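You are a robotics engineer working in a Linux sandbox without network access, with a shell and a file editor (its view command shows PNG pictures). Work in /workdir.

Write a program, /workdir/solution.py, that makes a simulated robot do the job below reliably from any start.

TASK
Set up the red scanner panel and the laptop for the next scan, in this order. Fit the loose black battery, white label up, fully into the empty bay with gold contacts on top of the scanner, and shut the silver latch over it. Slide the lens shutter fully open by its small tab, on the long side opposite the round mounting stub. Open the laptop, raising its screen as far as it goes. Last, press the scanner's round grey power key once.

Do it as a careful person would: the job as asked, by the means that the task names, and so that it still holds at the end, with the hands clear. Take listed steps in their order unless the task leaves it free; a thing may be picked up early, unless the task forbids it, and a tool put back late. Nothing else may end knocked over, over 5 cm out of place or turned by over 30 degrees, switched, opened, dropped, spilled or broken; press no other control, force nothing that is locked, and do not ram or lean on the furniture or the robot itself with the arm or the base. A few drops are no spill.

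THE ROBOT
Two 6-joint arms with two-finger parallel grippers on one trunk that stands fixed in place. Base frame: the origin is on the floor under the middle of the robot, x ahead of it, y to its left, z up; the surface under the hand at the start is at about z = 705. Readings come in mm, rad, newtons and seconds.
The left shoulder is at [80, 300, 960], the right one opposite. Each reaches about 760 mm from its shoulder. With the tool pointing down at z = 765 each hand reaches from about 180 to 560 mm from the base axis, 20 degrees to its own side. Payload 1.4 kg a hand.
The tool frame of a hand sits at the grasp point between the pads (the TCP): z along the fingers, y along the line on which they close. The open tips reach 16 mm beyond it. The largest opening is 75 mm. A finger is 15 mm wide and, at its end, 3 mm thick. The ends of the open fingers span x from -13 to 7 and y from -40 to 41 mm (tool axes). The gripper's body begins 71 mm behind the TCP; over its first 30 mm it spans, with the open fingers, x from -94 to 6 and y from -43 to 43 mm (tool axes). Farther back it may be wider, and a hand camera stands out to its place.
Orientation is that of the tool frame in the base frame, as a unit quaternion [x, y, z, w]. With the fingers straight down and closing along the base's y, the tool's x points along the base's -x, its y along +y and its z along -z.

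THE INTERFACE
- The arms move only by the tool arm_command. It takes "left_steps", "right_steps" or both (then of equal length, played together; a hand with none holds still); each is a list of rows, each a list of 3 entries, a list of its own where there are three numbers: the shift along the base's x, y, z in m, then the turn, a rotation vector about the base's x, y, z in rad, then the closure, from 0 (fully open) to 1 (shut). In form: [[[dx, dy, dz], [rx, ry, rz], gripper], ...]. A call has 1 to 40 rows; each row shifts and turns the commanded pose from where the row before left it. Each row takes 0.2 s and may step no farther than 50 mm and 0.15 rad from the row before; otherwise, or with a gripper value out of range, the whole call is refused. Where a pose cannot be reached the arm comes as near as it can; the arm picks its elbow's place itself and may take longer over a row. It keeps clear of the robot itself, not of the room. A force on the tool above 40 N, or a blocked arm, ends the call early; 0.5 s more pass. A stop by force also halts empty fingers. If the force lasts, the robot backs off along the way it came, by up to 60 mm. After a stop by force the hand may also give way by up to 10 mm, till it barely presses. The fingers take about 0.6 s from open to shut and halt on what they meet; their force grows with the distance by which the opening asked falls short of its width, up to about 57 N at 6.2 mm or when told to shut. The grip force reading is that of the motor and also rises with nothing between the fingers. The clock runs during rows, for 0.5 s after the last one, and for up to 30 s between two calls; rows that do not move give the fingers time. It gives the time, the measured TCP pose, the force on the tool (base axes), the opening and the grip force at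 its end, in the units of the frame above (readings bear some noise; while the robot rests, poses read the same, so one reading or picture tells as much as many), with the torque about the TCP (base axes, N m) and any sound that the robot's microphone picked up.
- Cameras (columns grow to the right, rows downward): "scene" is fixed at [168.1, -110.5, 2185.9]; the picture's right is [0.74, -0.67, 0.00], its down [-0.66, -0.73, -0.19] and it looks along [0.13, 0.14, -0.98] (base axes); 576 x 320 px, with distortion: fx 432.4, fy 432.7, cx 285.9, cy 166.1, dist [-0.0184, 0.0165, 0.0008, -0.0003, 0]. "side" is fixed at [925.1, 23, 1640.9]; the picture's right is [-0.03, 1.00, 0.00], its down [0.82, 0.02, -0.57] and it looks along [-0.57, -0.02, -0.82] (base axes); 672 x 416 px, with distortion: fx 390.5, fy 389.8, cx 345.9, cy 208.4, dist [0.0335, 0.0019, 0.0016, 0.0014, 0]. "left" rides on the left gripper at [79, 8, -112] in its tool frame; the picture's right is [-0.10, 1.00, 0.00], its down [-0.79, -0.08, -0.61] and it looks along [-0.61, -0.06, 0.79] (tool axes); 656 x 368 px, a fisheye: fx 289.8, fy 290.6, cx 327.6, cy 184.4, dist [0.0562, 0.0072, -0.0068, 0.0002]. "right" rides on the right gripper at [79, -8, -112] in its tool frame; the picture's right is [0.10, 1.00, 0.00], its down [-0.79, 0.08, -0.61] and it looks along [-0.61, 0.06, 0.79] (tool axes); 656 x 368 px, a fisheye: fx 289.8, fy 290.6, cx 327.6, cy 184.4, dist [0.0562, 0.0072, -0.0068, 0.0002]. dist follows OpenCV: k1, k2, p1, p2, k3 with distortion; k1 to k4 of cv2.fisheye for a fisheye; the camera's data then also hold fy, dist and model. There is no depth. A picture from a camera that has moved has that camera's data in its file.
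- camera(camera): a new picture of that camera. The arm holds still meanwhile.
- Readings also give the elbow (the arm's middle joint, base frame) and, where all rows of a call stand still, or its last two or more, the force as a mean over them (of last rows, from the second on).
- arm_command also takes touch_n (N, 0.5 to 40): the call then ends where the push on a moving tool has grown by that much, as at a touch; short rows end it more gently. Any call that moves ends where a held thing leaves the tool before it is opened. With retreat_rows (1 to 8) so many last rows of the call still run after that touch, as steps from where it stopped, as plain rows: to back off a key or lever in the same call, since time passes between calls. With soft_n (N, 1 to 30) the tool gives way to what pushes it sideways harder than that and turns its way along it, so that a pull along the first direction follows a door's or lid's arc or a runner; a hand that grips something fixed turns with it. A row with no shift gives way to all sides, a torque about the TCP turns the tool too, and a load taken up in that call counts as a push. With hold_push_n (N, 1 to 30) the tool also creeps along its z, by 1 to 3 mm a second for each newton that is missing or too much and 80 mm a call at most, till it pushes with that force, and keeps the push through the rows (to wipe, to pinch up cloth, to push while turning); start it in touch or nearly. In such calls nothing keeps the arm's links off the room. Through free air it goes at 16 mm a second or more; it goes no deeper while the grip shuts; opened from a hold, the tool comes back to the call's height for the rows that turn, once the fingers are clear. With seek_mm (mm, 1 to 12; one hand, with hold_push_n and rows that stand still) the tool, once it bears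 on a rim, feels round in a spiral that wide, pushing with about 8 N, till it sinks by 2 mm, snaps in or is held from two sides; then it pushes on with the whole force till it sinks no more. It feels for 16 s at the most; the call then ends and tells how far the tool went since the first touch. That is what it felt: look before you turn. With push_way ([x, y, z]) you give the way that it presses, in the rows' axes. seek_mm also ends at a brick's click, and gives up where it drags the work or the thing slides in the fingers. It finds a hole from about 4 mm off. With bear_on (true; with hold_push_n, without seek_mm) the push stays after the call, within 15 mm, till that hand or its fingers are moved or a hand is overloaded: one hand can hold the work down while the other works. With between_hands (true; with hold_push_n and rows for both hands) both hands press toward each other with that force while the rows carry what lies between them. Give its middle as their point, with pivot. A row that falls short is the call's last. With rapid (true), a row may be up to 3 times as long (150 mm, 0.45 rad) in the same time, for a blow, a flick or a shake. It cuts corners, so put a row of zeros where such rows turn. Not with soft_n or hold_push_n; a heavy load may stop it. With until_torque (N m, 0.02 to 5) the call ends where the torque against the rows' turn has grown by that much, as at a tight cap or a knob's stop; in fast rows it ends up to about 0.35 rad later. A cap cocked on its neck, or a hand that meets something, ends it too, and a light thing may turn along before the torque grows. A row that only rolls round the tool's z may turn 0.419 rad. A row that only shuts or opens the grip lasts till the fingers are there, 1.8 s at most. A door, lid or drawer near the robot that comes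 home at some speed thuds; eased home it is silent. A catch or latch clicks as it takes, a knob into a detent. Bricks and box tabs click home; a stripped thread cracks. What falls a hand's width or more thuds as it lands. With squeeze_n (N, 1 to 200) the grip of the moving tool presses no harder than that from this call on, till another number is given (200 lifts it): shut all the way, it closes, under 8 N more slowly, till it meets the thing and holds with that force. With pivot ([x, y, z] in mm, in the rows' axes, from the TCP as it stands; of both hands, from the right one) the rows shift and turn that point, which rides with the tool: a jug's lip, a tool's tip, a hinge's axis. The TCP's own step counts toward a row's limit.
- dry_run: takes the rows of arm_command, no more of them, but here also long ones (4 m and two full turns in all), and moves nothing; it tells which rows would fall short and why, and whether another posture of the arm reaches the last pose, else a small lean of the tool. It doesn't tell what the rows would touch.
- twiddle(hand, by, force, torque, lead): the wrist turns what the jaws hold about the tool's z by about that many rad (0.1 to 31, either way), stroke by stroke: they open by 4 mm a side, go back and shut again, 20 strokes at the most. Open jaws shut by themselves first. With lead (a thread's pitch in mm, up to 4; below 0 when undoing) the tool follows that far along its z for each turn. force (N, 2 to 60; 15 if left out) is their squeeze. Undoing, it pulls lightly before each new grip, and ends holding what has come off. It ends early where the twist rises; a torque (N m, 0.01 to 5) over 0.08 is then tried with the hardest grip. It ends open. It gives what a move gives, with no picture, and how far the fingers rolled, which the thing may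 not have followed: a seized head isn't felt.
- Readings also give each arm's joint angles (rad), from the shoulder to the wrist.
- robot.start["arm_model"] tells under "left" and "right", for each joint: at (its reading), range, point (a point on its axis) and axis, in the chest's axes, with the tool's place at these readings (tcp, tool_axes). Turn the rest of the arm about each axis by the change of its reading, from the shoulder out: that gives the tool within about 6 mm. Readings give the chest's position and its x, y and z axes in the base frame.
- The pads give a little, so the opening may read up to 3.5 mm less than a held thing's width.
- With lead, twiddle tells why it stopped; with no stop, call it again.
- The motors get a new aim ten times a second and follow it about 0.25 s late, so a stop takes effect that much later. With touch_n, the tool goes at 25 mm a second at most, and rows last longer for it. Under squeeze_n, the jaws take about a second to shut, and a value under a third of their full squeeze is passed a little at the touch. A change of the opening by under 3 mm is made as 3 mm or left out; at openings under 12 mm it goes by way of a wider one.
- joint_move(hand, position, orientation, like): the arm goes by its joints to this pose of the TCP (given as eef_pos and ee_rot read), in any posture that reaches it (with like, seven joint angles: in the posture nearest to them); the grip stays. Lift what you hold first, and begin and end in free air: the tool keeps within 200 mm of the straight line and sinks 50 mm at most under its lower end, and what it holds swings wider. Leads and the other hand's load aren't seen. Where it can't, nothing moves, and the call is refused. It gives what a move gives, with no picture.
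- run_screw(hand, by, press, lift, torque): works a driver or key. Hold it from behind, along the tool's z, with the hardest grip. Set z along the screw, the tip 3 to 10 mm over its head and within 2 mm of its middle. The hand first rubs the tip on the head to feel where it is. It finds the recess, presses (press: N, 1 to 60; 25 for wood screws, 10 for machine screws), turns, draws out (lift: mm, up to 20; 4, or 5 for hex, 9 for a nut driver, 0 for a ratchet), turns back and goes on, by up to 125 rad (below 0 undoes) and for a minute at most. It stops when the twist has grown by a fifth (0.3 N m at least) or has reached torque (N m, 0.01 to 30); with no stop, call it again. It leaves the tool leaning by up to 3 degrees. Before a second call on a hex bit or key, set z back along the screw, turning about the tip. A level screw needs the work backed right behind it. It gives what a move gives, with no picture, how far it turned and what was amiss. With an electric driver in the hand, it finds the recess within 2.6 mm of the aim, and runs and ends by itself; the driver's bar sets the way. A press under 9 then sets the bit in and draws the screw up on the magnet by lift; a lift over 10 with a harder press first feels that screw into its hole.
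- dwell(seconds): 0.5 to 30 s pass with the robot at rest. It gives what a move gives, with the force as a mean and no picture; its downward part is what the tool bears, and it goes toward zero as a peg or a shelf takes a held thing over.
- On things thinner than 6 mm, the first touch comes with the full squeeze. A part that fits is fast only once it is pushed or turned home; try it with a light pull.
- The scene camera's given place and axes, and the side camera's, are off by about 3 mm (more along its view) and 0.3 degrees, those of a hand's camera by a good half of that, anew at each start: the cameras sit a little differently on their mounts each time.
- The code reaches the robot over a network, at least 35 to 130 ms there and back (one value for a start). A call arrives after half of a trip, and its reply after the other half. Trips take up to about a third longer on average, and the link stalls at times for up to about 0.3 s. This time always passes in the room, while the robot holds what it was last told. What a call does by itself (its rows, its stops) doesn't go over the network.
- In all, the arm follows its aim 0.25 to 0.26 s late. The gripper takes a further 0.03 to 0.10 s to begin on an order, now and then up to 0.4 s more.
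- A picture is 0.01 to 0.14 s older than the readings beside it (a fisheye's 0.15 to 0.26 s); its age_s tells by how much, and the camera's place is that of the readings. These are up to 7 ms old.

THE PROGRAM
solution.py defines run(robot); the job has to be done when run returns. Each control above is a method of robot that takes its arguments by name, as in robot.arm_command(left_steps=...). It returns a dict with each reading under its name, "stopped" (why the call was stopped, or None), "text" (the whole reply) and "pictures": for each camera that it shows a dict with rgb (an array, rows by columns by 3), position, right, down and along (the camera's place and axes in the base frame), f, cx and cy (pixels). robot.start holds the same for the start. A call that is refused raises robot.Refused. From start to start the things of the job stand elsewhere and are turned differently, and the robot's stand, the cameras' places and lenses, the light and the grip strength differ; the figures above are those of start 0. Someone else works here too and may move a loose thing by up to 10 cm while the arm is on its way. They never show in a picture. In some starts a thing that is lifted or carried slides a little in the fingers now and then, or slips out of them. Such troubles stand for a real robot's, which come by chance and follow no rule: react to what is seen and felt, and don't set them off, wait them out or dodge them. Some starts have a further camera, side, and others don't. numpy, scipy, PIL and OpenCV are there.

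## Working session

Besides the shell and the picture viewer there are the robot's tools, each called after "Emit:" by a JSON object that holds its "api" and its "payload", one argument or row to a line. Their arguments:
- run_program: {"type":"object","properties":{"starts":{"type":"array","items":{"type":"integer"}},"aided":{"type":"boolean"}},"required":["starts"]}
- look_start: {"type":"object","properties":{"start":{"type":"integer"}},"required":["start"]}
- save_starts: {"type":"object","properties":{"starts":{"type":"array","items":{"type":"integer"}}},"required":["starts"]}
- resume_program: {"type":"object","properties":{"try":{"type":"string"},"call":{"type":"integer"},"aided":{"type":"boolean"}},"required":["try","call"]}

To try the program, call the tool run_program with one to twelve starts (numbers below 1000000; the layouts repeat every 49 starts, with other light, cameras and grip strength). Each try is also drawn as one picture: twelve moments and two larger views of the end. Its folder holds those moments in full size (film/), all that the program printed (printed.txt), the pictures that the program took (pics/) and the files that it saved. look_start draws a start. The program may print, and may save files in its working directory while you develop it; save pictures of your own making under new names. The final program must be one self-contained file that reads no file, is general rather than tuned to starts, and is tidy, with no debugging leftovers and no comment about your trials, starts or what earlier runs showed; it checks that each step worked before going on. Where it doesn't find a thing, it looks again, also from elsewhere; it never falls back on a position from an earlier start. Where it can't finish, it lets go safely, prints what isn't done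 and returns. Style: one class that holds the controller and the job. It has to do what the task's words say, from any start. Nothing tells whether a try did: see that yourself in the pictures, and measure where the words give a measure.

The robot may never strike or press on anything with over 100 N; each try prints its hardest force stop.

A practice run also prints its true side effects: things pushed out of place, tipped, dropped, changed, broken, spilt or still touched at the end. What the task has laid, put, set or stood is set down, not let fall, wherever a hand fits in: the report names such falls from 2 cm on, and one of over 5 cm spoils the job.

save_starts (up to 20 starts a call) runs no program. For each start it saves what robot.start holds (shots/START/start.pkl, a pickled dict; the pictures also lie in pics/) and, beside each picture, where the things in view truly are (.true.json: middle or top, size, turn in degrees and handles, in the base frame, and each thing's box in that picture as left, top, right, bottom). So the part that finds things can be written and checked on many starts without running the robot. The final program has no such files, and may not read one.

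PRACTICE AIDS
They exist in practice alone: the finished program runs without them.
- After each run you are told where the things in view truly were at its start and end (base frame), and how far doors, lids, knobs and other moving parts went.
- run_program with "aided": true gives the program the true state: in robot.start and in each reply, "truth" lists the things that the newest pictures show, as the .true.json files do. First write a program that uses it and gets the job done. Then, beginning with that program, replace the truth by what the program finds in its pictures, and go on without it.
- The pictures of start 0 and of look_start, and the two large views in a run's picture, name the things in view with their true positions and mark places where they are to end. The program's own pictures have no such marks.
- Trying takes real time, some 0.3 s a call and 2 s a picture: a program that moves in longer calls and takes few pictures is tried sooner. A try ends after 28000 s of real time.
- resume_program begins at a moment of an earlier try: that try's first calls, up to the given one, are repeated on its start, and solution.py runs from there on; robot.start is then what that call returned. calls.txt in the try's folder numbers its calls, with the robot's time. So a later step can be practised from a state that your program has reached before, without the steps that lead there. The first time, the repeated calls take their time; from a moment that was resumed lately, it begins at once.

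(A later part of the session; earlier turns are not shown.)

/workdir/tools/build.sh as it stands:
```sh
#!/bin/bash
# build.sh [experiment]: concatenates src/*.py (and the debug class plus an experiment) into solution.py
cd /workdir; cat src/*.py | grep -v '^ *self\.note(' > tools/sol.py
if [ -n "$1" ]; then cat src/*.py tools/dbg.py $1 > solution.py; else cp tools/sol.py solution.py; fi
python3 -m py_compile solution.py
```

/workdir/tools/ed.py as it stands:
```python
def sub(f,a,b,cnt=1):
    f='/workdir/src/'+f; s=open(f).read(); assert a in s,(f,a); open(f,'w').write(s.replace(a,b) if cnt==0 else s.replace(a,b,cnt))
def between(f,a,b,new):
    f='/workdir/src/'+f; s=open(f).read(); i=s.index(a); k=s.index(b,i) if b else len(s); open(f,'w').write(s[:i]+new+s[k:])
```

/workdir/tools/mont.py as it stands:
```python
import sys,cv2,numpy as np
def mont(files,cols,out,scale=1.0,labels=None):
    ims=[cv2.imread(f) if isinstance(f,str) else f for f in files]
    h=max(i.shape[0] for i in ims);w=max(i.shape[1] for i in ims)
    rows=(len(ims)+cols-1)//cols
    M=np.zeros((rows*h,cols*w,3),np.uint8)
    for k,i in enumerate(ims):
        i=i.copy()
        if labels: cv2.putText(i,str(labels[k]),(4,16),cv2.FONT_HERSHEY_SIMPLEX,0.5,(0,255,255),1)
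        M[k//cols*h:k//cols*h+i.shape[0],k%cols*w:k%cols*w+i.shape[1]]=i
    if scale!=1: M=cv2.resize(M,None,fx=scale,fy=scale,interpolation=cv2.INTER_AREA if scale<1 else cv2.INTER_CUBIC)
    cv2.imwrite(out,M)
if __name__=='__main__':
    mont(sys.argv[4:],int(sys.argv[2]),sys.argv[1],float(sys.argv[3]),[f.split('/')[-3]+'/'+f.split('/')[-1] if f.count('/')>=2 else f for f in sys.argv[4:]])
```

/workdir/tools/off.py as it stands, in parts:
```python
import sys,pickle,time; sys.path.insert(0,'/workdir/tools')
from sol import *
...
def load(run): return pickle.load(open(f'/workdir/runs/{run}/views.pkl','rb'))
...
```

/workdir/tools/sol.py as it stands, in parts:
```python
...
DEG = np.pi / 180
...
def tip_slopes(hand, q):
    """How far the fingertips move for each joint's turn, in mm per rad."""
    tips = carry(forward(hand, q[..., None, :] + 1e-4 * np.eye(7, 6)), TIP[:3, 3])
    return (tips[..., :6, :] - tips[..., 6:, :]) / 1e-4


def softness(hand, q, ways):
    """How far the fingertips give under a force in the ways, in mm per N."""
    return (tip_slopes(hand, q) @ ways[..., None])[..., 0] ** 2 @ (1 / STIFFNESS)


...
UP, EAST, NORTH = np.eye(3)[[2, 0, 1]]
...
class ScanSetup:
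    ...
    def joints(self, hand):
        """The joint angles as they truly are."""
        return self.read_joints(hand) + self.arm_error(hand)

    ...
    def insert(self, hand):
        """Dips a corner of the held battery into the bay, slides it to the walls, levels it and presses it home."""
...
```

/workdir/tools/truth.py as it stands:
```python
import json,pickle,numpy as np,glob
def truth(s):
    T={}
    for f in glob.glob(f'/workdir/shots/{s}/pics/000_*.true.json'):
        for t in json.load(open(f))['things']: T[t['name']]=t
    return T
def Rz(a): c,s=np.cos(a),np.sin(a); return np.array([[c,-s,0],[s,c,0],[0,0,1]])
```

```bash
cd /workdir && cat src/70_controls.py
```

```text
    # --------------------------------------------------------- latch, shutter and key

    def plan_slide(self, points, ways, touch, moved, aside=0):
        """The hand and its poses, in the scanner's frame, that come down beside a part and push it along the points.

        Each point gives the tips' lowest height. The first pose hovers, the second stands short of the first point.
        """
        scanner = self.frame('scanner')
        turns = turn('z', -heading(scanner)) @ leaning((0, 8, 16, 30, 45, 60))
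        poses = shift(z=tip_lead(turns, [-UP])) @ touching(points, ways, turns)
        start = at(aside * EAST - 12 * ways[0]) @ poses[:, :1]
        paths = np.concatenate([shift(z=45) @ start, start, poses], 1)
        moved = {name: scanner @ frames[[0, 0, *range(len(points))]] for name, frames in moved.items()}
        cost = 12 * angle_between(turns[:, :3, 2], -UP) + 0.25 * tip_lead(turns, ways).max(1)
        hand, index = self.best_path(scanner @ paths, cost, 0, touch=touch, moved=moved)
        return hand and (hand, paths[index], ways)

    def slide(self, hand, path, ways):
        """Comes down beside a part of the scanner, pushes it along the path, and draws back."""
        self.travel(hand, self.frame('scanner') @ path[0], 0)
        for height in (22, 0):
            self.check_scanner(hand)
            self.settle(hand, self.frame('scanner') @ shift(z=height) @ path[1], 2, 3)
        scanner = self.frame('scanner')
        self.heard = ''
        self.push(hand, scanner @ path[2:], ways @ scanner[:3, :3].T, 6, beyond=7, level=True)
        self.relax(hand)
        self.doubt('scanner', NUDGED)
        back = at(scanner[:3, :3] @ [8, 0, 4]) @ self.tool(hand)
        self.move(hand, back, shift(z=45) @ back, pace=12)

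    def plan_latch(self):
        bars = LATCH_PIVOT @ turn('z', np.linspace(min(self.value('latch'), 80 * DEG), LATCH_SHUT + 2 * DEG, 6))
        return self.plan_slide(carry(bars, [42, -3, 106]), bars[:, :3, 1], ('bar', 'fin'), {'latch': bars})

    def shut_latch(self):
        """Swings the latch over the battery; it is shut if it was heard to take or is seen there."""
        for _ in range(3):
            self.bring_within_reach('scanner', self.plan_latch)
            self.slide(*self.confirmed(self.plan_latch))
            taken = 'click' in self.heard
            self.assume('latch', LATCH_SHUT, 0.05)
            sweep = carry(LATCH_PIVOT, [[0, 0, 103], [50, 0, 103], [0, 50, 103]])
            angle = self.measure(next(self.scanner_views(sweep)), 'latch', np.arange(0, 93, 2) * DEG)
            self.note('latch %.0f' % (angle / DEG), None)
            if angle > LATCH_SHUT - (20 if taken else 3) * DEG:
                self.assume('latch', LATCH_SHUT, 0.02)
                return True
        return False

    def plan_shutter(self):
        tabs = shift(y=np.linspace(min(self.value('shutter'), 28), SHUTTER_TRAVEL + 2, 3))
        plans = (self.plan_slide(carry(tabs, [x, 7, z]), tabs[:, :3, 1], ('tab',), {'shutter': tabs}, aside)
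                 for x, z, aside in ((135, 36, 3.5), (136, 43, 2.5), (138, 45, 0)))
        return next(filter(None, plans), None)

    def see_shutter(self):
        view = next(self.scanner_views([[141, 10, 53], [141, 46, 53]], EAST + UP))
        self.measure(view, 'shutter', np.arange(0, 37, 0.5))
        self.note('shutter %.1f' % self.value('shutter'), None)

    def open_shutter(self):
        """Pushes the tab against its stop and sees that it is there."""
        for least in SHUTTER_TRAVEL - np.array([0.6, 1.1, 2.1]):
            self.bring_within_reach('scanner', *[self.plan_key] * (not self.key_touched),
                                    lambda: self.value('shutter') > least or self.plan_shutter())
            if self.value('shutter') <= least:
                self.slide(*self.confirmed(self.plan_shutter))
                self.assume('shutter', SHUTTER_TRAVEL - 3, 3)
                self.see_shutter()
            if self.value('shutter') > least:
                return True
        return False

    def plan_key(self, leans=(0, 8, 16)):
        """The hand and its pose, in the scanner's frame, with the shut tips on the power key.

        The hand stands about upright: when it leans, its soft wrist lets the key bounce.
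        """
        scanner = self.frame('scanner')
        turns = turn('z', -heading(scanner)) @ leaning(leans)
        poses = touching(POWER_KEY, -UP[None], turns)
        paths = scanner @ shift(z=np.array([45, 0])) @ poses
        hand, index = self.best_path(paths, 30 * angle_between(turns[:, :3, 2], -UP), 0,
                                     touch=('strip', 'scanner'), margin=2)
        return hand and (hand, poses[index, 0])

    def plan_far_key(self):
        return self.plan_key() or self.plan_key((22, 28)) or self.plan_key((40, 50))

    def display_lit(self):
        """Whether the scanner's display, which is black while it is off, shines blue; a second view confirms a no."""
        for _, view in zip(range(2), self.scanner_views(DISPLAY[::7])):
            pixels = project(view, carry(inverse(self.camera_frame(view)) @ self.frame('scanner'), DISPLAY))
            blue = -sample(view['planes'][GOLD], pixels)[sample(view['free'], pixels) > 0.9]
            self.note('display %d %s' % (len(blue), np.round(np.percentile(np.r_[blue, 0], (25, 50, 75)), 2)), None)
            if (blue > 0.045).sum() > 0.6 * max(len(blue), 30):
                return True
        return False

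    def press_power_key(self):
        """Presses the key; a further try is made only while the display is seen to stay dark."""
        for _ in range(3):
            if self.key_touched and self.display_lit():
                return True
            self.bring_within_reach('scanner', self.plan_key, self.plan_far_key)
            self.press(*self.confirmed(self.plan_far_key))
        return self.display_lit()

    def press(self, hand, pose):
        """Presses the key to its bottom in one go and lets go of it smartly, so that it switches only once.

        The softer the arm is, the faster its aim has to move for the force to rise briskly.
        """
        self.travel(hand, self.frame('scanner') @ shift(z=45) @ pose, 0)
        for height in (22, 10):
            self.check_scanner(hand)
            self.settle(hand, self.frame('scanner') @ shift(z=height) @ pose, 1.5, 3)
        down = self.frame('scanner') @ shift(z=-2) @ pose
        self.note('key %.0f' % (angle_between(pose[:3, 2], -UP) / DEG), False, hand, down)
        self.heard, self.key_touched = '', True
        aims, pressure = self.aims(hand, [down]), self.give(hand, -8 * UP)
        pace = np.clip(3.2 * softness(hand, self.joints(hand), UP), 6, 17)
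        if self.play(hand, aims + [aims[-1] + pressure], pace) and 'click' not in self.heard:
            self.play(hand, [self.aim[hand] + pressure / 2], pace)
        self.note('key', False, hand, down)
        aim = forward(hand, self.aim[hand])
        inward = unit((arm_frames(hand, self.aim[hand])[0] - aim)[:3, 3] * [1, 1, 0])
        self.play(hand, [backward(hand, at(115 * UP + 20 * inward) @ aim)], 140, still=3, rapid=True)
        self.note('key', False, hand, down)
        self.doubt('scanner', NUDGED)
```

```bash
cd /workdir && cat src/40_motion.py
```

```text
    # ----------------------------------------------------------------------- planning

    def clearance(self, hand, q, width, touch=(), moved=None):
        """The least gap between the arm at the joint angles q and all else; its tips may meet the parts in touch."""
        frames = {**self.frames(), **(moved or {})}
        arm, fingers, tips = arm_frames(hand, q), finger_balls(width), len(TIP_BALLS)
        if self.holder == hand and 'battery' not in (moved or {}):
            load = carry(inverse(frames[hand]) @ frames.pop('battery'),
                         np.column_stack(grid((-12, 12), np.linspace(-35, 35, 6), (7, 23))))
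            fingers, tips = np.vstack([np.column_stack([load, np.full(len(load), 7)]), fingers]), tips + len(load)
        balls, links = np.vstack([fingers + [0, 0, 0, 1], HAND_BALLS + [0, 0, 0, 5]]), link_centres(arm)
        centres = np.concatenate([carry(arm[-1], balls[:, :3]), links[..., 2:, :]], -2)
        radii = np.concatenate([balls[:, 3], LINK_RADII[2:] + 8])
        gap = (norm(centres[..., len(balls) - 1, None, :] - links[..., :9, :]) - LINK_RADII[:9]).min(-1) - 12
        for part, name, low, high in PARTS:
            if name in frames:
                first = tips if part in touch else 0
                distance = box_distance(carry(inverse(frames[name]), centres[..., first:, :]), low, high)
                spare = 8 * (name in RIDERS['laptop'] and not {'lid', 'base'} & set(touch))
                gap = np.minimum(gap, (distance - radii[first:]).min(-1) - spare)
        other = arm_frames(OTHER[hand], PARK if moved is not None else self.joints(OTHER[hand]))
        for centre, radius in [*zip(link_centres(other), LINK_RADII)][1::2] + [(carry(other[-1], [-10, 0, -75]), 105)]:
            gap = np.minimum(gap, norm(centres[..., len(fingers):, :] - centre).min(-1) - 45 - radius)
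        return np.minimum(gap, self.trunk_gap(hand, q))

    def trunk_gap(self, hand, q):
        """The gap between the gripper and the trunk as the robot sees it, which refuses to close that gap."""
        centres = carry(forward(hand, q - self.state[SLOT[hand]]), HAND_BALLS[:, :3])
        return (box_distance(centres, *PARTS[1][2:]) - HAND_BALLS[:, 3]).min(-1) - 4

    def room_around(self, name, places):
        """The least gap between a thing, at each of the places, and all other things."""
        frames, riders = self.frames(), self.riders(name)
        rims = [carry(inverse(frames[name]) @ frames[frame], box_rim(low, high))
                for _, frame, low, high in PARTS if frame in riders]
        points = carry(places, np.vstack(rims))
        return np.min([box_distance(carry(inverse(frames[frame]), points), low, high).min(-1)
                       for part, frame, low, high in PARTS
                       if frame in frames and frame not in riders and part != 'table'], 0)

    def joint_room(self, hand, q):
        """How far the joints are from their ends and the elbow from full stretch."""
        read = q - self.state[SLOT[hand]]
        room = np.minimum(np.minimum(read, q) - LOWER, UPPER - np.maximum(read, q))
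        room[..., 2] = np.minimum(room[..., 2], 0.6 * (read[..., 2] - ELBOW_BEND - 0.2))
        return np.nan_to_num(room.min(-1), nan=-1)

    def rate(self, hand, paths, width, touch=(), moved=None, margin=0.0, loads=None):
        """A score for each path of tool poses, the other arm parked; -inf if it fails.

        It counts the joints' room, the clearance and how far the arm gives under the loads on its way.
        """
        q = backward(hand, paths)
        room, score = self.joint_room(hand, q).min(-1), np.full(len(paths), -np.inf)
        rows, give = np.flatnonzero(room > 0.05), np.zeros(len(paths))
        if loads is not None:
            loads = np.broadcast_to(loads, q.shape[:2] + (3,))[rows]
            give[rows] = (softness(hand, q[rows], unit(loads)) * norm(loads)).max(-1)
            rows = rows[give[rows] < MOST_GIVE - 30]
        for part in np.array_split(rows, len(rows) // 300 + 1) if len(rows) else ():
            gap = self.clearance(hand, q[part], width, touch, moved or {}).min(-1) - margin
            score[part] = np.where(gap > 0, 30 * np.minimum(room[part], 0.3) + np.minimum(gap, 12), -np.inf)
        return score - give / 6 - np.maximum(give - 60, 0) / 3

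    def best_path(self, paths, cost, width, hands=SIDE, **limits):
        """The hand and the index of the best of the paths, or (None, None)."""
        scores = {hand: self.rate(hand, paths, width, **limits) - cost for hand in hands}
        hand = max(scores, key=lambda h: scores[h].max() + 2 * self.is_out(h))
        return (hand, int(scores[hand].argmax())) if np.isfinite(scores[hand].max()) else (None, None)

    def is_out(self, hand):
        return np.abs(self.read_joints(hand) - PARK).max() > 0.2

    def waypoints(self, hand, ends):
        """Joint angles by way of which the arm may go from one end to the other, the ends first."""
        poses, blend = forward(hand, ends), self.random.uniform(0, 1, (260, 1))
        nodes = [[PARK]] + [backward(hand, shift(z=up) @ poses @ shift(z=-back))
                            for up, back in zip(*grid((0, 35, 80, 150), (0, 50, 120))) if up or back]
        between = ends[0] * blend + ends[1] * (1 - blend)
        nodes.append(between[:60] + self.random.normal(-0.1, 0.4, (60, 6)))
        if self.holder == hand:
            places = forward(hand, between[60:]) @ self.held()
            places = shift(*places[:, :2, 3].T, TABLE + 120) @ turn('z', heading(places))
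            places = places @ twist(self.random.normal(0, [35, 35, 30, 0.08, 0.08, 0.2], (200, 6)))
            nodes.append(backward(hand, self.holding_at(places)))
        nodes = np.vstack(nodes)
        nodes = nodes[self.joint_room(hand, nodes) > 0.03]
        return np.vstack([ends, nodes[self.clearance(hand, nodes, self.width(hand)) > 10]])

    def route(self, hand, goal, room):
        """Joint angles that lead to the goal with so much room round the arm; the battery is kept low and level."""
        ends, width = np.array([self.joints(hand), goal]), self.width(hand)
        poses, gaps, nodes = forward(hand, ends), self.clearance(hand, ends, width), self.waypoints(hand, ends)
        length = norm((nodes[:, None] - nodes) * JOINT_LEVER) + 10
        if self.holder == hand:
            places = forward(hand, (nodes[:, None] + nodes) / 2) @ self.held()
            risk = (angle_between(places[..., :3, 2], UP) / 0.15) ** 2 + np.maximum(places[..., 2, 3] - TABLE - 120, 0) / 50
            length *= 1 + (risk.diagonal()[:, None] + 4 * risk + risk.diagonal()) / 6
        proven = set()
        while True:
            before = dijkstra(length, indices=1, return_predecessors=True)[1]
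            if before[0] < 0:
                return None
            chain = [0]
            while chain[-1] != 1:
                chain.append(before[chain[-1]])
            for a, b in set(zip(chain, chain[1:])) - proven:
                q = np.linspace(nodes[a], nodes[b], int(length[a, b] / 12) + 3)
                away = norm(forward(hand, q)[:, None, :3, 3] - poses[:, :3, 3])
                wanted = np.minimum(gaps - 2.5 + 0.2 * np.maximum(away - 25, 0), room).min(1)
                if (self.clearance(hand, q, width) < wanted).any():
                    length[a, b] = length[b, a] = 0
                    break
                proven.add((a, b))
            else:
                return nodes[chain[1:]]

    # ------------------------------------------------------------------------- moving

    def play(self, hand, path, pace=40.0, still=1, **options):
        """Commands the arm through the joint angles, pace mm a row; False if it was stopped or fell short."""
        q = spaced(hand, np.vstack([self.aim[hand], path]), pace)
        q = np.vstack([q] + [q[-1]] * still)
        poses = forward(hand, q)
        rows = [[((b - a)[:3, 3] / 1000).tolist(), rotation_between(a, b).tolist(), self.closure[hand]]
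                for a, b in zip(poses, poses[1:])]
        for first in range(0, len(rows), 40):
            self.take_readings(self.robot.arm_command(**{hand + '_steps': rows[first:first + 40]}, **options))
            short = re.search(r'out of reach.*?row (\d+).*?short by ([\d.]+) mm', self.readings['text'])
            aims = q[first + 1:first + 41]
            if short:
                row = first + int(short[1])
                left = min(float(short[2]) / (norm((poses[row] - poses[row - 1])[:3, 3]) + 1e-6), 1)
                aims = [*q[first + 1:row], q[row] + left * (q[row - 1] - q[row])]
            for aim in aims:
                self.trail[hand] = np.clip(self.trail[hand] + aim - self.aim[hand], -SLACK, SLACK)
                self.aim[hand] = aim
            if self.readings['stopped']:
                self.aim[hand], self.trail[hand] = self.read_joints(hand), np.zeros(6)
            if self.holder == hand and self.width(hand) < 20:
                self.place('battery', self.frame('battery'), [30] * 3 + [0.5] * 3)
                raise RuntimeError('the battery slipped out of the fingers')
            if short or self.readings['stopped']:
                return False
        return True

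    def grip(self, hand, width, **options):
        """Opens or shuts the fingers to the width."""
        self.closure[hand] = float(np.clip(1 - width / OPEN, 0, 1))
        self.play(hand, [self.aim[hand]], still=3, **options)

    def wanted_joints(self, hand, poses):
        """The joint readings at which the tool is truly at the poses."""
        q = backward(hand, poses) - self.arm_error(hand)
        if np.isnan(q).any():
            raise RuntimeError('a pose is out of reach')
        return q

    def aims(self, hand, poses, start=None, ahead=0.0):
        """The aims that take the tool along straight lines through the poses.

        The aim moves on by as much as the tool has to from where it is (or from start), and by the joint
        angles ahead, so sag and pressure are kept; a joint that turns back is first led through its slack.
        """
        corners, path = [self.tool(hand) if start is None else start, *poses], []
        for a, b in zip(corners, corners[1:]):
            for share in np.linspace(0, 1, int(norm((b - a)[:3, 3]) / 15) + 2)[1:]:
                path.append(a + (b - a) * share)
                path[-1][:3, :3] = Rotation.from_rotvec(share * rotation_between(a, b)).as_matrix() @ a[:3, :3]
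        aims, trail = [self.aim[hand]], self.trail[hand]
        for step in np.diff(self.wanted_joints(hand, np.array([corners[0], *path])), axis=0) + ahead / len(path):
            slack = np.clip(trail + 3 * step, -SLACK, SLACK) - trail
            aims, trail = aims + [aims[-1] + slack, aims[-1] + slack + step], trail + slack
        return aims[1:]

    def move(self, hand, *poses, pace=20.0, **options):
        return self.play(hand, self.aims(hand, poses), pace, **options)

    def give(self, hand, force):
        """By how much the joints give under a force at the fingertips."""
        return tip_slopes(hand, self.joints(hand)) @ force / STIFFNESS

    def push(self, hand, poses, ways, limit, load=0.0, beyond=0, level=False):
        """Takes the tool along the poses, and beyond, against a load in the given ways of limit newtons at most.

        The aim runs ahead by what the joints give under the load. That is raised till the thing moves, and
        the steps grow while it does. With level, the tips are also held to the height of their path.
        """
        lengths = np.concatenate([[0], np.cumsum(norm(np.diff((poses @ TIP)[:, :3, 3], axis=0)))])
        course = interp1d(lengths, np.hstack([backward(hand, poses), ways]), axis=0, fill_value='extrapolate')
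        fine = course(np.arange(lengths[-1] + beyond))
        poses, ways, last = forward(hand, fine[:, :6]), fine[:, 6:], len(fine) - 1
        self.move(hand, poses[0], pace=8)
        start, ahead, reached, step, weight, stops, stuck = self.tool(hand), np.zeros(6), 0, 3, 0.0, 0, True
        soft = softness(hand, self.joints(hand), ways[0])
        for _ in range(60):
            goal, give = min(reached + step, last), self.give(hand, load * ways[reached] - weight * UP)
            pace = max(8, 2.5 * soft) if stuck else 8 if load < 11 else 3
            moved = self.play(hand, self.aims(hand, [poses[goal]], start, give - ahead), pace)
            start, ahead, before = poses[goal], give, reached
            errors = ((self.tool(hand) - poses) @ TIP)[:, :3, 3]
            reached, blocked = norm(errors).argmin(), 'blocked' in str(self.readings['stopped'])
            soft, soft_up = softness(hand, self.joints(hand), np.array([ways[reached], UP]))
            most, stuck, stops = min(limit, MOST_GIVE / soft), reached - before < 2, stops + (not moved)
            self.note('push %d/%d of %d %.1f N soft %.1f w %.1f' % (reached, goal, last, load, soft, weight), False, hand, poses[reached])
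            if reached >= last - 1 or (moved or blocked) and stuck and load > most - 0.5 or stops > 4:
                return
            if moved:
                load = np.clip(load + min((goal - reached) / soft + 1.5 * stuck, 5, 25 / soft), 0, most)
                step = np.clip(min(2 * (reached - before), last - 10 - reached), 3, 14)
                weight = np.clip(weight + 0.6 * level * errors[reached, 2] / soft_up, -5, 5)
            else:
                self.relax(hand)
                start, ahead, step, stuck = self.tool(hand), np.zeros(6), 3, True
                load = min(load + 2, most) if blocked else 0.8 * load

    def relax(self, hand):
        """Takes the pressure off: the aim goes to where the arm is."""
        self.play(hand, [self.read_joints(hand)], 15, still=0)
        self.trail[hand] = np.zeros(6)

    def miss(self, hand, pose):
        """How far the tool's tip and its turn, taken at 60 mm, are from the pose."""
        tool = self.tool(hand)
        return max(norm(((tool - pose) @ TIP)[:3, 3]), 60 * norm(rotation_between(tool, pose)))

    def settle(self, hand, pose, within=1.0, tries=4, pace=15.0):
        """Moves the tool through free air to the pose, and again while it misses that."""
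        for _ in range(tries):
            missed = self.miss(hand, pose)
            if missed > within:
                self.move(hand, pose, pace=pace)
                strained = np.abs(self.aim[hand] - self.read_joints(hand)).max() > 2 * DEG
                if strained and missed > 12 and self.miss(hand, pose) > max(12, 0.5 * missed):
                    raise RuntimeError(f'the {hand} hand has met something')

    def travel(self, hand, goal, width=None):
        """Takes the hand through free air to a pose or to joint angles; the other hand makes room first."""
        if np.ndim(goal) == 2:
            self.park(OTHER[hand])
            goal = backward(hand, goal)
        if width is not None and width < self.width(hand) - 3:
            self.grip(hand, width)
        loaded = self.holder == hand
        for room in (26 if loaded else 18, 18, 18, 12):
            if self.trunk_gap(hand, self.joints(hand)) < 0:
                self.move(hand, shift(x=10) @ self.tool(hand))
            route = self.route(hand, goal, room)
            if route is not None and self.play(hand, route - self.arm_error(hand), 28 if loaded else 40):
                if not loaded:
                    self.aim[hand] = self.read_joints(hand) + self.trail[hand]
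                if width is not None and width > self.width(hand) + 3:
                    self.grip(hand, width)
                return
        raise RuntimeError(f'the {hand} arm finds no free way')

    def park(self, hand):
        if self.is_out(hand):
            self.travel(hand, PARK + self.arm_error(hand))
```

```bash
cd /workdir; cat exp/keylib.py; tail -30 runs/055_start374/calls.txt | cut -c1-400
```

```text
def key_trials(j, hand, pose, presses, releases, rounds):
    j.closure[hand] = 1.0
    def peek():
        view = ScanSetup.look(j, hand); ScanSetup.correct(j, view, 'scanner')
        for camera in ('side', 'scene', None):
            pixels = project(view, carry(inverse(j.camera_frame(view)) @ j.frame('scanner'), DISPLAY))
            blue = -sample(view['planes'][GOLD], pixels)[sample(view['free'], pixels) > 0.9]
            if len(blue) > 5: break
            view = ScanSetup.look(j, camera)
        return np.median(blue) > 0.06
    def raw(aims, **o):
        q = np.vstack([j.aim[hand], aims]); poses = forward(hand, q)
        rows = [[((b - a)[:3, 3] / 1000).tolist(), rotation_between(a, b).tolist(), j.closure[hand]] for a, b in zip(poses, poses[1:])]
        for k in range(0, len(rows), 40): ScanSetup.take_readings(j, j.robot.arm_command(**{hand + '_steps': rows[k:k + 40]}, **o))
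        for aim in q[1:]:
            j.trail[hand] = np.clip(j.trail[hand] + aim - j.aim[hand], -SLACK, SLACK); j.aim[hand] = aim
        if j.readings['stopped'] or 'out of reach' in j.readings['text']:
            j.aim[hand], j.trail[hand] = j.read_joints(hand), np.zeros(6); return False
        return True
    def ramp(corners, pace, still=1):
        q = spaced(hand, np.vstack([j.aim[hand], corners]), pace)[1:]
        return np.vstack([q] + [q[-1]] * still)
    def settle(pose, within, n):
        for _ in range(n):
            if j.miss(hand, pose) > within: raw(ramp(j.aims(hand, [pose]), 12))
    j.travel(hand, j.frame('scanner') @ shift(z=45) @ pose, 0)
    settle(j.frame('scanner') @ shift(z=22) @ pose, 1.5, 3)
    lit = peek(); P, R = {k: '' for k in presses}, {k: '' for k in releases}; n = 0
    print('levers', tip_slopes(hand, j.joints(hand))[:, 2].round())
    for r in range(rounds):
      for name, press in presses.items():
        rel = list(releases)[(n + r * (len(presses) % len(releases) == 0)) % len(releases)]; n += 1
        down = j.frame('scanner') @ shift(z=-2) @ pose
        hover = j.wanted_joints(hand, shift(z=35) @ down)
        j.heard = ''
        env = dict(j=j, hand=hand, down=down, raw=raw, ramp=ramp, settle=settle, up=j.give(hand, UP))
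        ok = press(**env); heard = j.heard
        mid = peek(); F = j.readings[hand + '_ft_force']; z = (j.tool(hand) - down)[2, 3]
        ok2 = releases[rel](**env)
        j.doubt('scanner', NUDGED)
        raw(ramp([hover], 30, 2))
        settle(shift(z=22) @ down, 2.5, 2)
        end = peek()
        P[name] += ('.' if mid != lit else 'X' if 'click' in heard else '0') + ('' if ok else 's') + ('2' if heard.count('click') > 1 else '')
        R[rel] += ('.' if mid == end else 'X') + ('' if ok2 else 's')
        print('T', name, rel, 'z %.1f' % z, F, mid != lit, mid == end, ok, ok2, j.heard); lit = end
    for k, v in {**P, **R}.items(): print('SUM %-10s %2d %s' % (k, v.count('X'), v))

def p_ramp(pace, force, start=12, axis=False):
    def f(j, hand, down, raw, ramp, settle, up):
        way = UP
        if axis: way = unit((arm_frames(hand, j.joints(hand))[3] - j.tool(hand) @ TIP)[:3, 3]); way = way / way[2]
        settle(at(start * way) @ down, 1.5, 3)
        aims = j.aims(hand, [down]); return raw(ramp(aims + [aims[-1] - j.give(hand, force * way)], pace))
    return f
def p_hold(force):
    def f(j, hand, down, raw, ramp, settle, up):
        settle(shift(z=7) @ down, 1.5, 3)
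        raw([j.aim[hand]] * 8, hold_push_n=force, push_way=[0, 0, -1], bear_on=True)
        j.aim[hand] = j.read_joints(hand); return True
    return f
def r_lift(height, inward, wrist=0.0):
    def f(j, hand, down, raw, ramp, settle, up):
        aim = forward(hand, j.aim[hand])
        way = unit((arm_frames(hand, j.aim[hand])[0] - aim)[:3, 3] * [1, 1, 0])
        top = backward(hand, at(height * UP + inward * way) @ aim)
        top[3:5] += wrist * unit(tip_slopes(hand, j.aim[hand])[3:5, 2])
        return raw([top] * 3, rapid=True)
    return f
def seeing_pose(j, lean):
    scanner = j.frame('scanner')
    turns = turn('z', -heading(scanner)) @ leaning((lean,))
    poses = touching(POWER_KEY, -UP[None], turns)
    right, down, _ = np.moveaxis(unit(carry(inverse(shift(z=10) @ poses[:, 0] @ CAMERA), DISPLAY)), -1, 0)
    shown = ((np.abs(right) < 0.8) & (np.abs(down) < 0.5) & (down < np.maximum(np.abs(right) - 0.25, 0))).mean(1)
    hand, index = j.best_path(scanner @ shift(z=np.array([45, 0])) @ poses, 100 * (shown < 0.3), 0, touch=('strip', 'scanner'), margin=2)
    print(hand, 'shown', shown[index])
    return hand, poses[index, 0]
236 326.4 s camera
237 330.2 s arm_command
238 330.3 s camera
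239 331.7 s arm_command
240 332.7 s arm_command
241 333.6 s arm_command
242 333.7 s camera
243 335.0 s arm_command
244 336.2 s arm_command
245 337.6 s arm_command
246 340.4 s arm_command
247 340.5 s camera
248 341.9 s arm_command
249 341.9 s camera
250 345.3 s arm_command
251 345.4 s camera
252 346.8 s arm_command
253 347.8 s arm_command
254 348.8 s arm_command
255 348.9 s camera
256 350.1 s arm_command
257 351.1 s arm_command
258 352.0 s arm_command
259 354.0 s arm_command
260 355.4 s arm_command
261 358.2 s arm_command
262 358.3 s camera
263 362.8 s arm_command
264 362.8 s camera
265 362.9 s camera
```

```bash
cd /workdir && tools/build.sh >/dev/null 2>&1; tools/py <<'E'
import pickle, numpy as np
c = pickle.load(open('/workdir/runs/055_start374/calls.pkl','rb'))
print(type(c), len(c))
print(type(c[0]))
for e in c[-16:]:
    if isinstance(e, dict):
        print({k:(v if k not in ('text',) else v[:600]) for k,v in e.items() if k in ('t','stopped','heard','left_eef_pos','left_ft_force')})
    else:
        print(str(e)[:1500])
E
cat tools/dbg.py; cat exp/all.py
```

```text
<class 'list'> 209
<class 'tuple'>
('left', 335.0, array([0.73220016, 0.77958679, 1.47777401, 0.88112012, 1.49847743,
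       0.72427191]), array([0.72786336, 0.7640608 , 1.47695746, 0.87392261, 1.50406735,
       0.72599706]), [-0.4, -0.1, 1.4], [0.03, 0.0, 0.02], 0.0)
('left', 336.2, array([0.72624135, 0.78949083, 1.48735061, 0.84606065, 1.50394471,
       0.72600481]), array([0.72624135, 0.78949083, 1.48735061, 0.84606065, 1.50394471,
       0.72600481]), [2.5, -1.7, 1.5], [0.02, 0.01, 0.04], 0.0)
('left', 337.6, array([0.72121208, 0.57264072, 1.37461726, 1.17598101, 1.50385156,
       0.72096513]), array([0.7238707 , 0.56251099, 1.36524332, 1.17289268, 1.5041138 ,
       0.72399377]), [-2.2, 1.3, 0.8], [-0.04, -0.04, 0.03], 0.0)
('left', 340.4, array([0.63933456, 0.919023  , 1.16852033, 0.97898759, 1.15772196,
       1.69593203]), array([0.64431901, 0.90814678, 1.18168693, 0.98061582, 1.16794498,
       1.69507243]), [-5.4, 1.9, 0.7], [0.06, -0.04, 0.03], 0.0)
('left', 341.9, array([0.63330595, 0.87426007, 1.09127324, 1.1005841 , 1.1619494 ,
       1.69367285]), array([0.6348535 , 0.89454968, 1.08716104, 1.10686401, 1.16417223,
       1.69303147]), [1.3, -2.6, -1.2], [0.04, -0.03, 0.02], 0.0)
('left', 345.3, array([0.7150721 , 0.70052373, 1.45084663, 0.95346971, 1.49507405,
       0.71927202]), array([0.70479412, 0.72101138, 1.42774554, 0.96973647, 1.47308953,
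       0.71001394]), [4.5, -2.8, -1.0], [-0.04, 0.05, 0.05], 0.0)
('left', 346.8, array([0.72889721, 0.75422783, 1.4832933 , 0.88269481, 1.50433693,
       0.72740703]), array([0.72582154, 0.73587343, 1.48233614, 0.88681326, 1.49617597,
       0.72599325]), [-2.2, 3.6, 0.7], [-0.01, 0.03, -0.1], 0.0)
('left', 347.8, array([0.72723727, 0.76036491, 1.4695897 , 0.88716496, 1.50726189,
       0.71468365]), array([0.727674  , 0.74505686, 1.47776824, 0.89173764, 1.50615142,
       0.72400336]), [-3.2, 3.6, -0.4], [-0.04, 0.02, 0.02], 0.0)
('left', 348.8, array([0.71964845, 0.74817954, 1.47214225, 0.87888797, 1.48973944,
       0.71337493]), array([0.72404194, 0.74457667, 1.47694739, 0.88460735, 1.49904451,
       0.71703984]), [-1.7, -0.1, -1.0], [0.06, 0.02, 0.04], 0.0)
('left', 350.1, array([0.72085952, 0.77766042, 1.49567406, 0.84856855, 1.49808965,
       0.72980961]), array([0.72361311, 0.75413528, 1.49683019, 0.84775696, 1.49918712,
       0.72999529]), [0.1, -0.3, 2.4], [0.04, 0.06, -0.02], 0.0)
('left', 351.1, array([0.72378592, 0.7853973 , 1.48232794, 0.8655715 , 1.50215636,
       0.71443929]), array([0.72742688, 0.76470187, 1.49426935, 0.86185447, 1.50133308,
       0.72595907]), [-2.0, 2.3, 0.8], [-0.02, 0.02, 0.03], 0.0)
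('left', 352.0, array([0.71656628, 0.77407851, 1.48131649, 0.84753299, 1.50135231,
       0.71252997]), array([0.72317833, 0.76425281, 1.49336687, 0.8472377 , 1.50295271,
       0.72109906]), [-1.5, 0.9, -0.3], [0.02, -0.03, 0.03], 0.0)
('left', 354.0, array([0.72177305, 0.84258945, 1.52461905, 0.79435371, 1.51802596,
       0.72463004]), array([0.72567052, 0.78569281, 1.50290692, 0.81852042, 1.50422425,
       0.72401817]), [0.8, -0.7, 10.0], [0.13, -0.01, -0.02], 0.0)
('left', 355.4, array([0.71684785, 0.58990176, 1.46882474, 1.10309556, 1.51812495,
       0.71969898]), array([0.72218354, 0.5899238 , 1.45387861, 1.10792941, 1.51137945,
       0.72293854]), [-1.1, 0.7, -1.2], [-0.07, 0.05, -0.01], 0.0)
('left', 358.2, array([0.63704089, 0.9196564 , 1.17242547, 0.9745261 , 1.15976157,
       1.69278559]), array([0.6455817 , 0.90128099, 1.1800696 , 0.98092601, 1.17619563,
       1.69302037]), [-8.8, 6.4, 0.2], [0.02, -0.04, -0.06], 0.0)
('left', 362.8, array([-0.75      , -0.55      ,  2.        ,  0.92      ,  1.57079633,
        0.        ]), array([-0.73470412, -0.54274301,  1.98382572,  0.93459275,  1.57379602,
        0.01405027]), [0.9, -0.1, 2.4], [-0.06, -0.02, -0.04], 0.0)


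import pickle, time
np.set_printoptions(suppress=True)
class Dbg(ScanSetup):
    def __init__(s, robot):
        s.views = []; s.T = []; s.t0 = time.time()
        if 'scene' not in robot.start['pictures']: robot.start['pictures']['scene'] = None
        s.truth = {}
        class Tap:
            def __getattr__(_, k): return getattr(robot, k)
            def camera(_, **kw):
                r = robot.camera(**kw)
                s.truth.update({t['name']: t for t in r.get('truth') or []}); return r
        super().__init__(Tap())
    def look(s, camera):
        v = super().look(camera)
        s.views.append(dict(pic={k: x for k, x in v.items() if k not in ('planes', 'free')}, **s.snapshot()))
        return v
    def snapshot(s):
        d = {k: x for k, x in s.__dict__.items() if k not in ('robot', 'views', 'T', 't0')}
        d['readings'] = {k: x for k, x in s.readings.items() if k not in ('pictures', 'truth', 'arm_model')}
        return pickle.loads(pickle.dumps(d))
    def correct(s, view, *names, **kw):
        m = s.match(view, *names); ok = super().correct(view, *names, **kw)
        print('  see', len(s.views) - 1, view['name'], names, '%.2f' % m[0], m[1], ok)
        return ok
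    def play(s, hand, *a, **kw):
        ok = super().play(hand, *a, **kw)
        s.T.append((hand, s.readings['t'], s.aim[hand].copy(), s.read[hand].copy(), s.readings[hand + '_ft_force'], s.readings[hand + '_ft_torque'], s.width(hand)))
        extra = [l for l in s.readings['text'].split('\n') if (l.split(':')[0] not in s.readings or 'reach' in l) and l.strip()]
        if extra or not ok: print('  !!', hand, s.readings['t'], s.readings['stopped'], ' | '.join(extra)[:300])
        return ok
    def take_readings(s, r):
        if r.get('heard'): print('  HEARD', r['t'], r['heard'])
        super().take_readings(r)
    def show(s, hand, pose=None, tag=''):
        r = s.readings; o = '%s %s t%.0f' % (tag, hand[0], r['t'])
        if pose is not None: o += ' err %s %s' % (np.round((s.tool(hand) - pose)[:3, 3], 1), np.round(rotation_between(pose, s.tool(hand)) / DEG, 1))
        print(o, 'F', r[hand + '_ft_force'], 'w', r[hand + '_width'], r[hand + '_finger_force'])
    def rel(s, a, b):
        D = inverse(a) @ b
        return np.round(np.r_[D[:3, 3], Rotation.from_matrix(D[:3, :3]).as_rotvec() / DEG], 1)
    def dump(s):
        s.views.append(dict(pic=None, **s.snapshot())); pickle.dump(s.views, open('views.pkl', 'wb')); pickle.dump(s.T, open('calls.pkl', 'wb'))
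    def note(s, tag, see=True, hand=None, pose=None):
        if see is None: return print(tag, 't%.0f' % s.readings['t'])
        if hand: return s.show(hand, pose, tag)
        if see: s.see_held(s.holder); s.show(s.holder)
        print(tag, 'in bay', s.rel(s.frame('scanner') @ BAY, s.frame('battery')))
    def pick(s, hand, index):
        grasp = GRASPS[index]; print('pick', s.face, hand, 'pitch %.0f' % (np.arcsin(-grasp[2, 0]) / DEG), grasp[:3, 3].round(0), 'battery at', s.rel(np.eye(4), s.frame('battery'))); return super().pick(hand, index)
    def set_down(s, hand, pose):
        print('set down at', s.rel(s.frame('scanner'), pose)); return super().set_down(hand, pose)
    def scan(s, view, name, *a):
        ok = super().scan(view, name, *a); m = s.match(view, *a[2:]); T = s.truth
        print('  scan', name, ok, '%.2f %d' % m[:2], 'value %.1f' % (s.value(name) / (1 if name == 'shutter' else DEG)))
        if name == 'lid': print('       laptop', s.rel(np.eye(4), s.frame('laptop') @ shift(-30.3, -137.65))[[0, 1, 5]], *(('TRUE', T['laptop lid']['now'], T['laptop']['centre'][:2], T['laptop']['yaw'], T['laptop']['tilt']) if 'laptop lid' in T else ()))
        return ok
    def detect(s, view, name, *a, **kw):
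        ok = super().detect(view, name, *a, **kw)
        if (name in ('scanner', 'laptop') and not ok) or (name in ROLLS and ok) or (name == 'flank'): print('  detect', view['name'], name, ok)
        return ok
def guarded(robot, job):
    j = Dbg(robot)
    try: job(j)
    except Exception:
        import traceback, sys; traceback.print_exc(file=sys.stdout)
    j.dump(); print('\n' * 2500)
def resumed(robot, run, t, job):
    """goes on from the state kept with the last picture at robot time t"""
    V = pickle.load(open(f'/workdir/runs/{run}/views.pkl', 'rb'))
    d = [d for d in V if abs(d['readings']['t'] - t) < 0.06][0]
    robot.start['pictures'] = {'scene': None}
    j = Dbg(robot); truth = j.truth
    j.__dict__.update({k: x for k, x in d.items() if k != 'pic'}); j.truth = truth
    try: job(j)
    except Exception:
        import traceback, sys; traceback.print_exc(file=sys.stdout)
    j.dump(); print('\n' * 2500)
def run(robot): guarded(robot, job)
def job(j):
    j.do_job()
    for c in j.fixed_cameras: j.look(c)
```

```bash
cd /workdir && grep -l . runs/0[45]*/printed.txt | while read f; do n=$(grep -c '^key [0-9]' $f); s=$(grep -A3 '^key [0-9]' $f | grep -c '!!'); l=$(grep '^key [0-9]' $f | head -1 | cut -c1-8); [ $n -gt 0 ] && echo "$(basename $(dirname $f)) $l presses=$n stops=$s"; done | column -c 200
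```

```text
bash: column: command not found
```

```bash
cd /workdir && for f in runs/04[2-9]*/printed.txt runs/05*/printed.txt; do n=$(grep -c '^key [0-9]' $f); s=$(grep -A3 '^key [0-9]' $f | grep -c '!!'); l=$(grep '^key [0-9]' $f | head -1 | cut -c1-8); [ $n -gt 0 ] && echo "$(basename $(dirname $f)) $l presses=$n stops=$s $(grep -A3 '^key [0-9]' $f | grep '^key [lr]' | head -1 | sed 's/.*F \[/F [/; s/ w .*//')"; done; tools/py <<'E'
from off import *
import pickle
c = pickle.load(open('/workdir/runs/055_start374/calls.pkl','rb'))
for e in c[-16:]:
    if e[1] in (335.0, 352.0):
        print(e[1], softness('left', e[3], UP), tip_slopes('left', e[3])[:,2].round(), (e[2]-e[3])/DEG)
E
```

```text
042_start248 key 0 r  presses=1 stops=0 F [-5.1, -3.5, 7.7]
042_start255 key 0 l  presses=1 stops=0 F [-1.8, 3.2, 7.6]
042_start257 key 0 r  presses=1 stops=0 F [-0.2, -1.2, 10.9]
042_start262 key 16 l presses=1 stops=0 F [-6.2, 3.2, 6.9]
042_start265 key 0 r  presses=1 stops=0 F [1.2, 0.0, 7.1]
042_start269 key 16 l presses=2 stops=0 F [2.9, -1.3, 6.4]
042_start283 key 0 r  presses=1 stops=0 F [3.7, 1.3, 11.2]
042_start285 key 0 r  presses=1 stops=0 F [-1.8, -0.3, 9.1]
042_start293 key 0 l  presses=1 stops=0 F [0.7, -1.5, 7.4]
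049_start299 key 0 r  presses=1 stops=0 F [1.2, 0.4, 11.7]
049_start302 key 16 r presses=1 stops=0 F [4.2, -0.5, 9.2]
049_start308 key 0 l  presses=1 stops=0 F [0.5, -1.2, 10.2]
049_start312 key 16 l presses=1 stops=0 F [-0.2, 0.3, 6.4]
049_start321 key 0 r  presses=1 stops=0 F [1.6, 0.5, 10.8]
049_start323 key 16 l presses=2 stops=0 F [-0.6, 0.9, 7.6]
049_start327 key 8 l  presses=1 stops=0 F [-3.9, 0.9, 9.4]
049_start328 key 0 r  presses=1 stops=0 F [5.3, 3.9, 11.0]
049_start330 key 16 r presses=1 stops=0 F [0.8, 0.7, 9.2]
049_start333 key 16 l presses=1 stops=0 F [-0.5, -0.6, 9.7]
049_start341 key 16 l presses=1 stops=0 F [3.7, -3.1, 10.5]
055_start347 key 0 l  presses=1 stops=0 F [-0.3, 0.5, 10.3]
055_start349 key 0 r  presses=1 stops=0 F [0.5, -1.0, 13.2]
055_start352 key 0 l  presses=1 stops=0 F [4.0, -2.8, 9.2]
055_start356 key 0 r  presses=1 stops=0 F [-3.6, -2.3, 8.0]
055_start362 key 8 l  presses=1 stops=0 F [0.5, -0.4, 11.7]
055_start364 key 0 r  presses=1 stops=0 F [3.3, 3.1, 11.7]
055_start369 key 0 l  presses=1 stops=0 F [1.2, -0.6, 10.7]
055_start373 key 0 l  presses=1 stops=0 F [-0.5, -0.8, 10.5]
055_start374 key 0 l  presses=2 stops=1 F [2.5, -1.7, 1.5]
055_start375 key 0 l  presses=1 stops=0 F [3.6, -0.2, 11.2]
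055_start380 key 0 l  presses=1 stops=0 F [-2.4, 3.8, 10.4]
055_start389 key 0 l  presses=1 stops=0 F [0.1, 0.0, 9.2]
335.0 2.6153801799695957 [   0. -386. -203.   26.  -41.    3.] [ 0.24848044  0.88957358  0.04678443  0.41238649 -0.32027852 -0.09884408]
352.0 2.613610849941531 [   0. -386. -204.   24.  -41.    3.] [-0.37884269  0.56297117 -0.69043593  0.01691911 -0.09169625 -0.49097265]
```

```bash
cd /workdir && ls -lt exp | head -12; for d in runs/04[3-8]*; do echo $d $(grep -h '^levers' $d/printed.txt); grep -h '^SUM' $d/printed.txt; done | cut -c1-120 | head -150
```

```text
total 112
-rw-r--r-- 1 agent agent 1391 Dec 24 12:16 e23.py
-rw-r--r-- 1 agent agent 2342 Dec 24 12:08 e22.py
-rw-r--r-- 1 agent agent  185 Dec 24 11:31 e21.py
-rw-r--r-- 1 agent agent  869 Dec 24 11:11 e20.py
-rw-r--r-- 1 agent agent  278 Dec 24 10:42 e19.py
-rw-r--r-- 1 agent agent 5324 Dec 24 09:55 e18.py
-rw-r--r-- 1 agent agent 5048 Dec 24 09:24 e17.py
-rw-r--r-- 1 agent agent 4552 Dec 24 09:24 keylib.py
-rw-r--r-- 1 agent agent  142 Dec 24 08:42 e16.py
-rw-r--r-- 1 agent agent 3187 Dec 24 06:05 e15.py
-rw-r--r-- 1 agent agent 2301 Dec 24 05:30 e14.py
runs/043_start134 levers [ 0. -645. -405. -160. -0. -27.]
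runs/044_start269
runs/045_start269 levers [ 0. -580. -364. -128. -5. 22.]
SUM now         4 ..X..X..X..X
SUM slow        5 X....X.XX.2.X
SUM fast        0 ......s......
SUM axis        3 ..X..XX.....
SUM axisfast    5 XXX....X.X..
SUM hold        7 .X.X..XXXX.X
SUM lift        0 ...............
SUM liftwrist   2 ..X........X...
SUM liftout     1 ....X.........
SUM liftin      1 ......X.......
SUM wrist       3 X.......X...X.
runs/046_start0 levers [ 0. -350. -184. 41. -11. -1.]
SUM no display
runs/046_start11 levers [ 0. -136. -166. 23. -35. 0.]
SUM no display
runs/046_start24 levers [ 0. -574. -328. -77. -40. 11.]
SUM no display
runs/046_start27 levers [ 0. -568. -329. -79. -43. 11.]
SUM no display
runs/046_start34 levers [ 0. -564. -324. -74. 57. -10.]
SUM no display
runs/046_start39 levers [ 0. -572. -334. -86. -41. 12.]
SUM no display
runs/047_start0 levers [ 0. -346. -184. 41. -15. 0.]
SUM now         0 ..............
SUM f10         0 ..s............
SUM f14         0 ....s..s......s..
SUM f19         0 .s...s..s....s..s..
SUM step        0 ...s.s.s...s.s...s..
SUM lift        1 .................X....................................................
runs/047_start24 levers [ 0. -577. -332. -81. -44. 11.]
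SUM now         3 ..X......X2.X.2.
SUM f10         6 XX2..X2..X.XX...
SUM f14         1 ...X..........
SUM f19         0 ..s............
SUM step        1 ..2.....X......s
SUM lift        1 ...............................X......................................
runs/047_start34 levers [ 0. -501. -263. -12. 68. 3.]
SUM now         1 .......X......
SUM f10         0 ..............
SUM f14         1 .X............
SUM f19         0 ..............
SUM step        1 ....Xs.........
SUM lift        0 ......................................................................
runs/047_start39 levers [ 0. -568. -327. -76. -43. 10.]
SUM now         4 X....X..X.X...
SUM f10         3 ..X........XX.
SUM f14         0 ..............
SUM f19         2 X.......X...s..
SUM step        4 .s.Xs2..s..X2...sX.sX
SUM lift        0 ......................................................................
runs/047_start73 levers [ 0. -579. -332. -81. -43. 11.]
SUM now         3 .X2.X....X.....
SUM f10         5 ..X.XsX.X2.....X2
SUM f14         2 ...........XX2.
SUM f19         0 ...s........s...
SUM step        4 XX2Xs........2.X2.
SUM lift        2 .......................................X.............................X
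runs/048_start0
runs/048_start14
runs/048_start17
runs/048_start20
```

```bash
cd /workdir && python3 - <<'E'
import sys; sys.path.insert(0,'/workdir/tools')
from ed import *
sub('70_controls.py', "pace = np.clip(3.2 * softness(hand, self.joints(hand), UP), 6, 17)", "pace = np.clip(4.2 * softness(hand, self.joints(hand), UP) - 4.5, 6, 17)")
E
tools/build.sh exp/all.py
```

```text
(no output)
```

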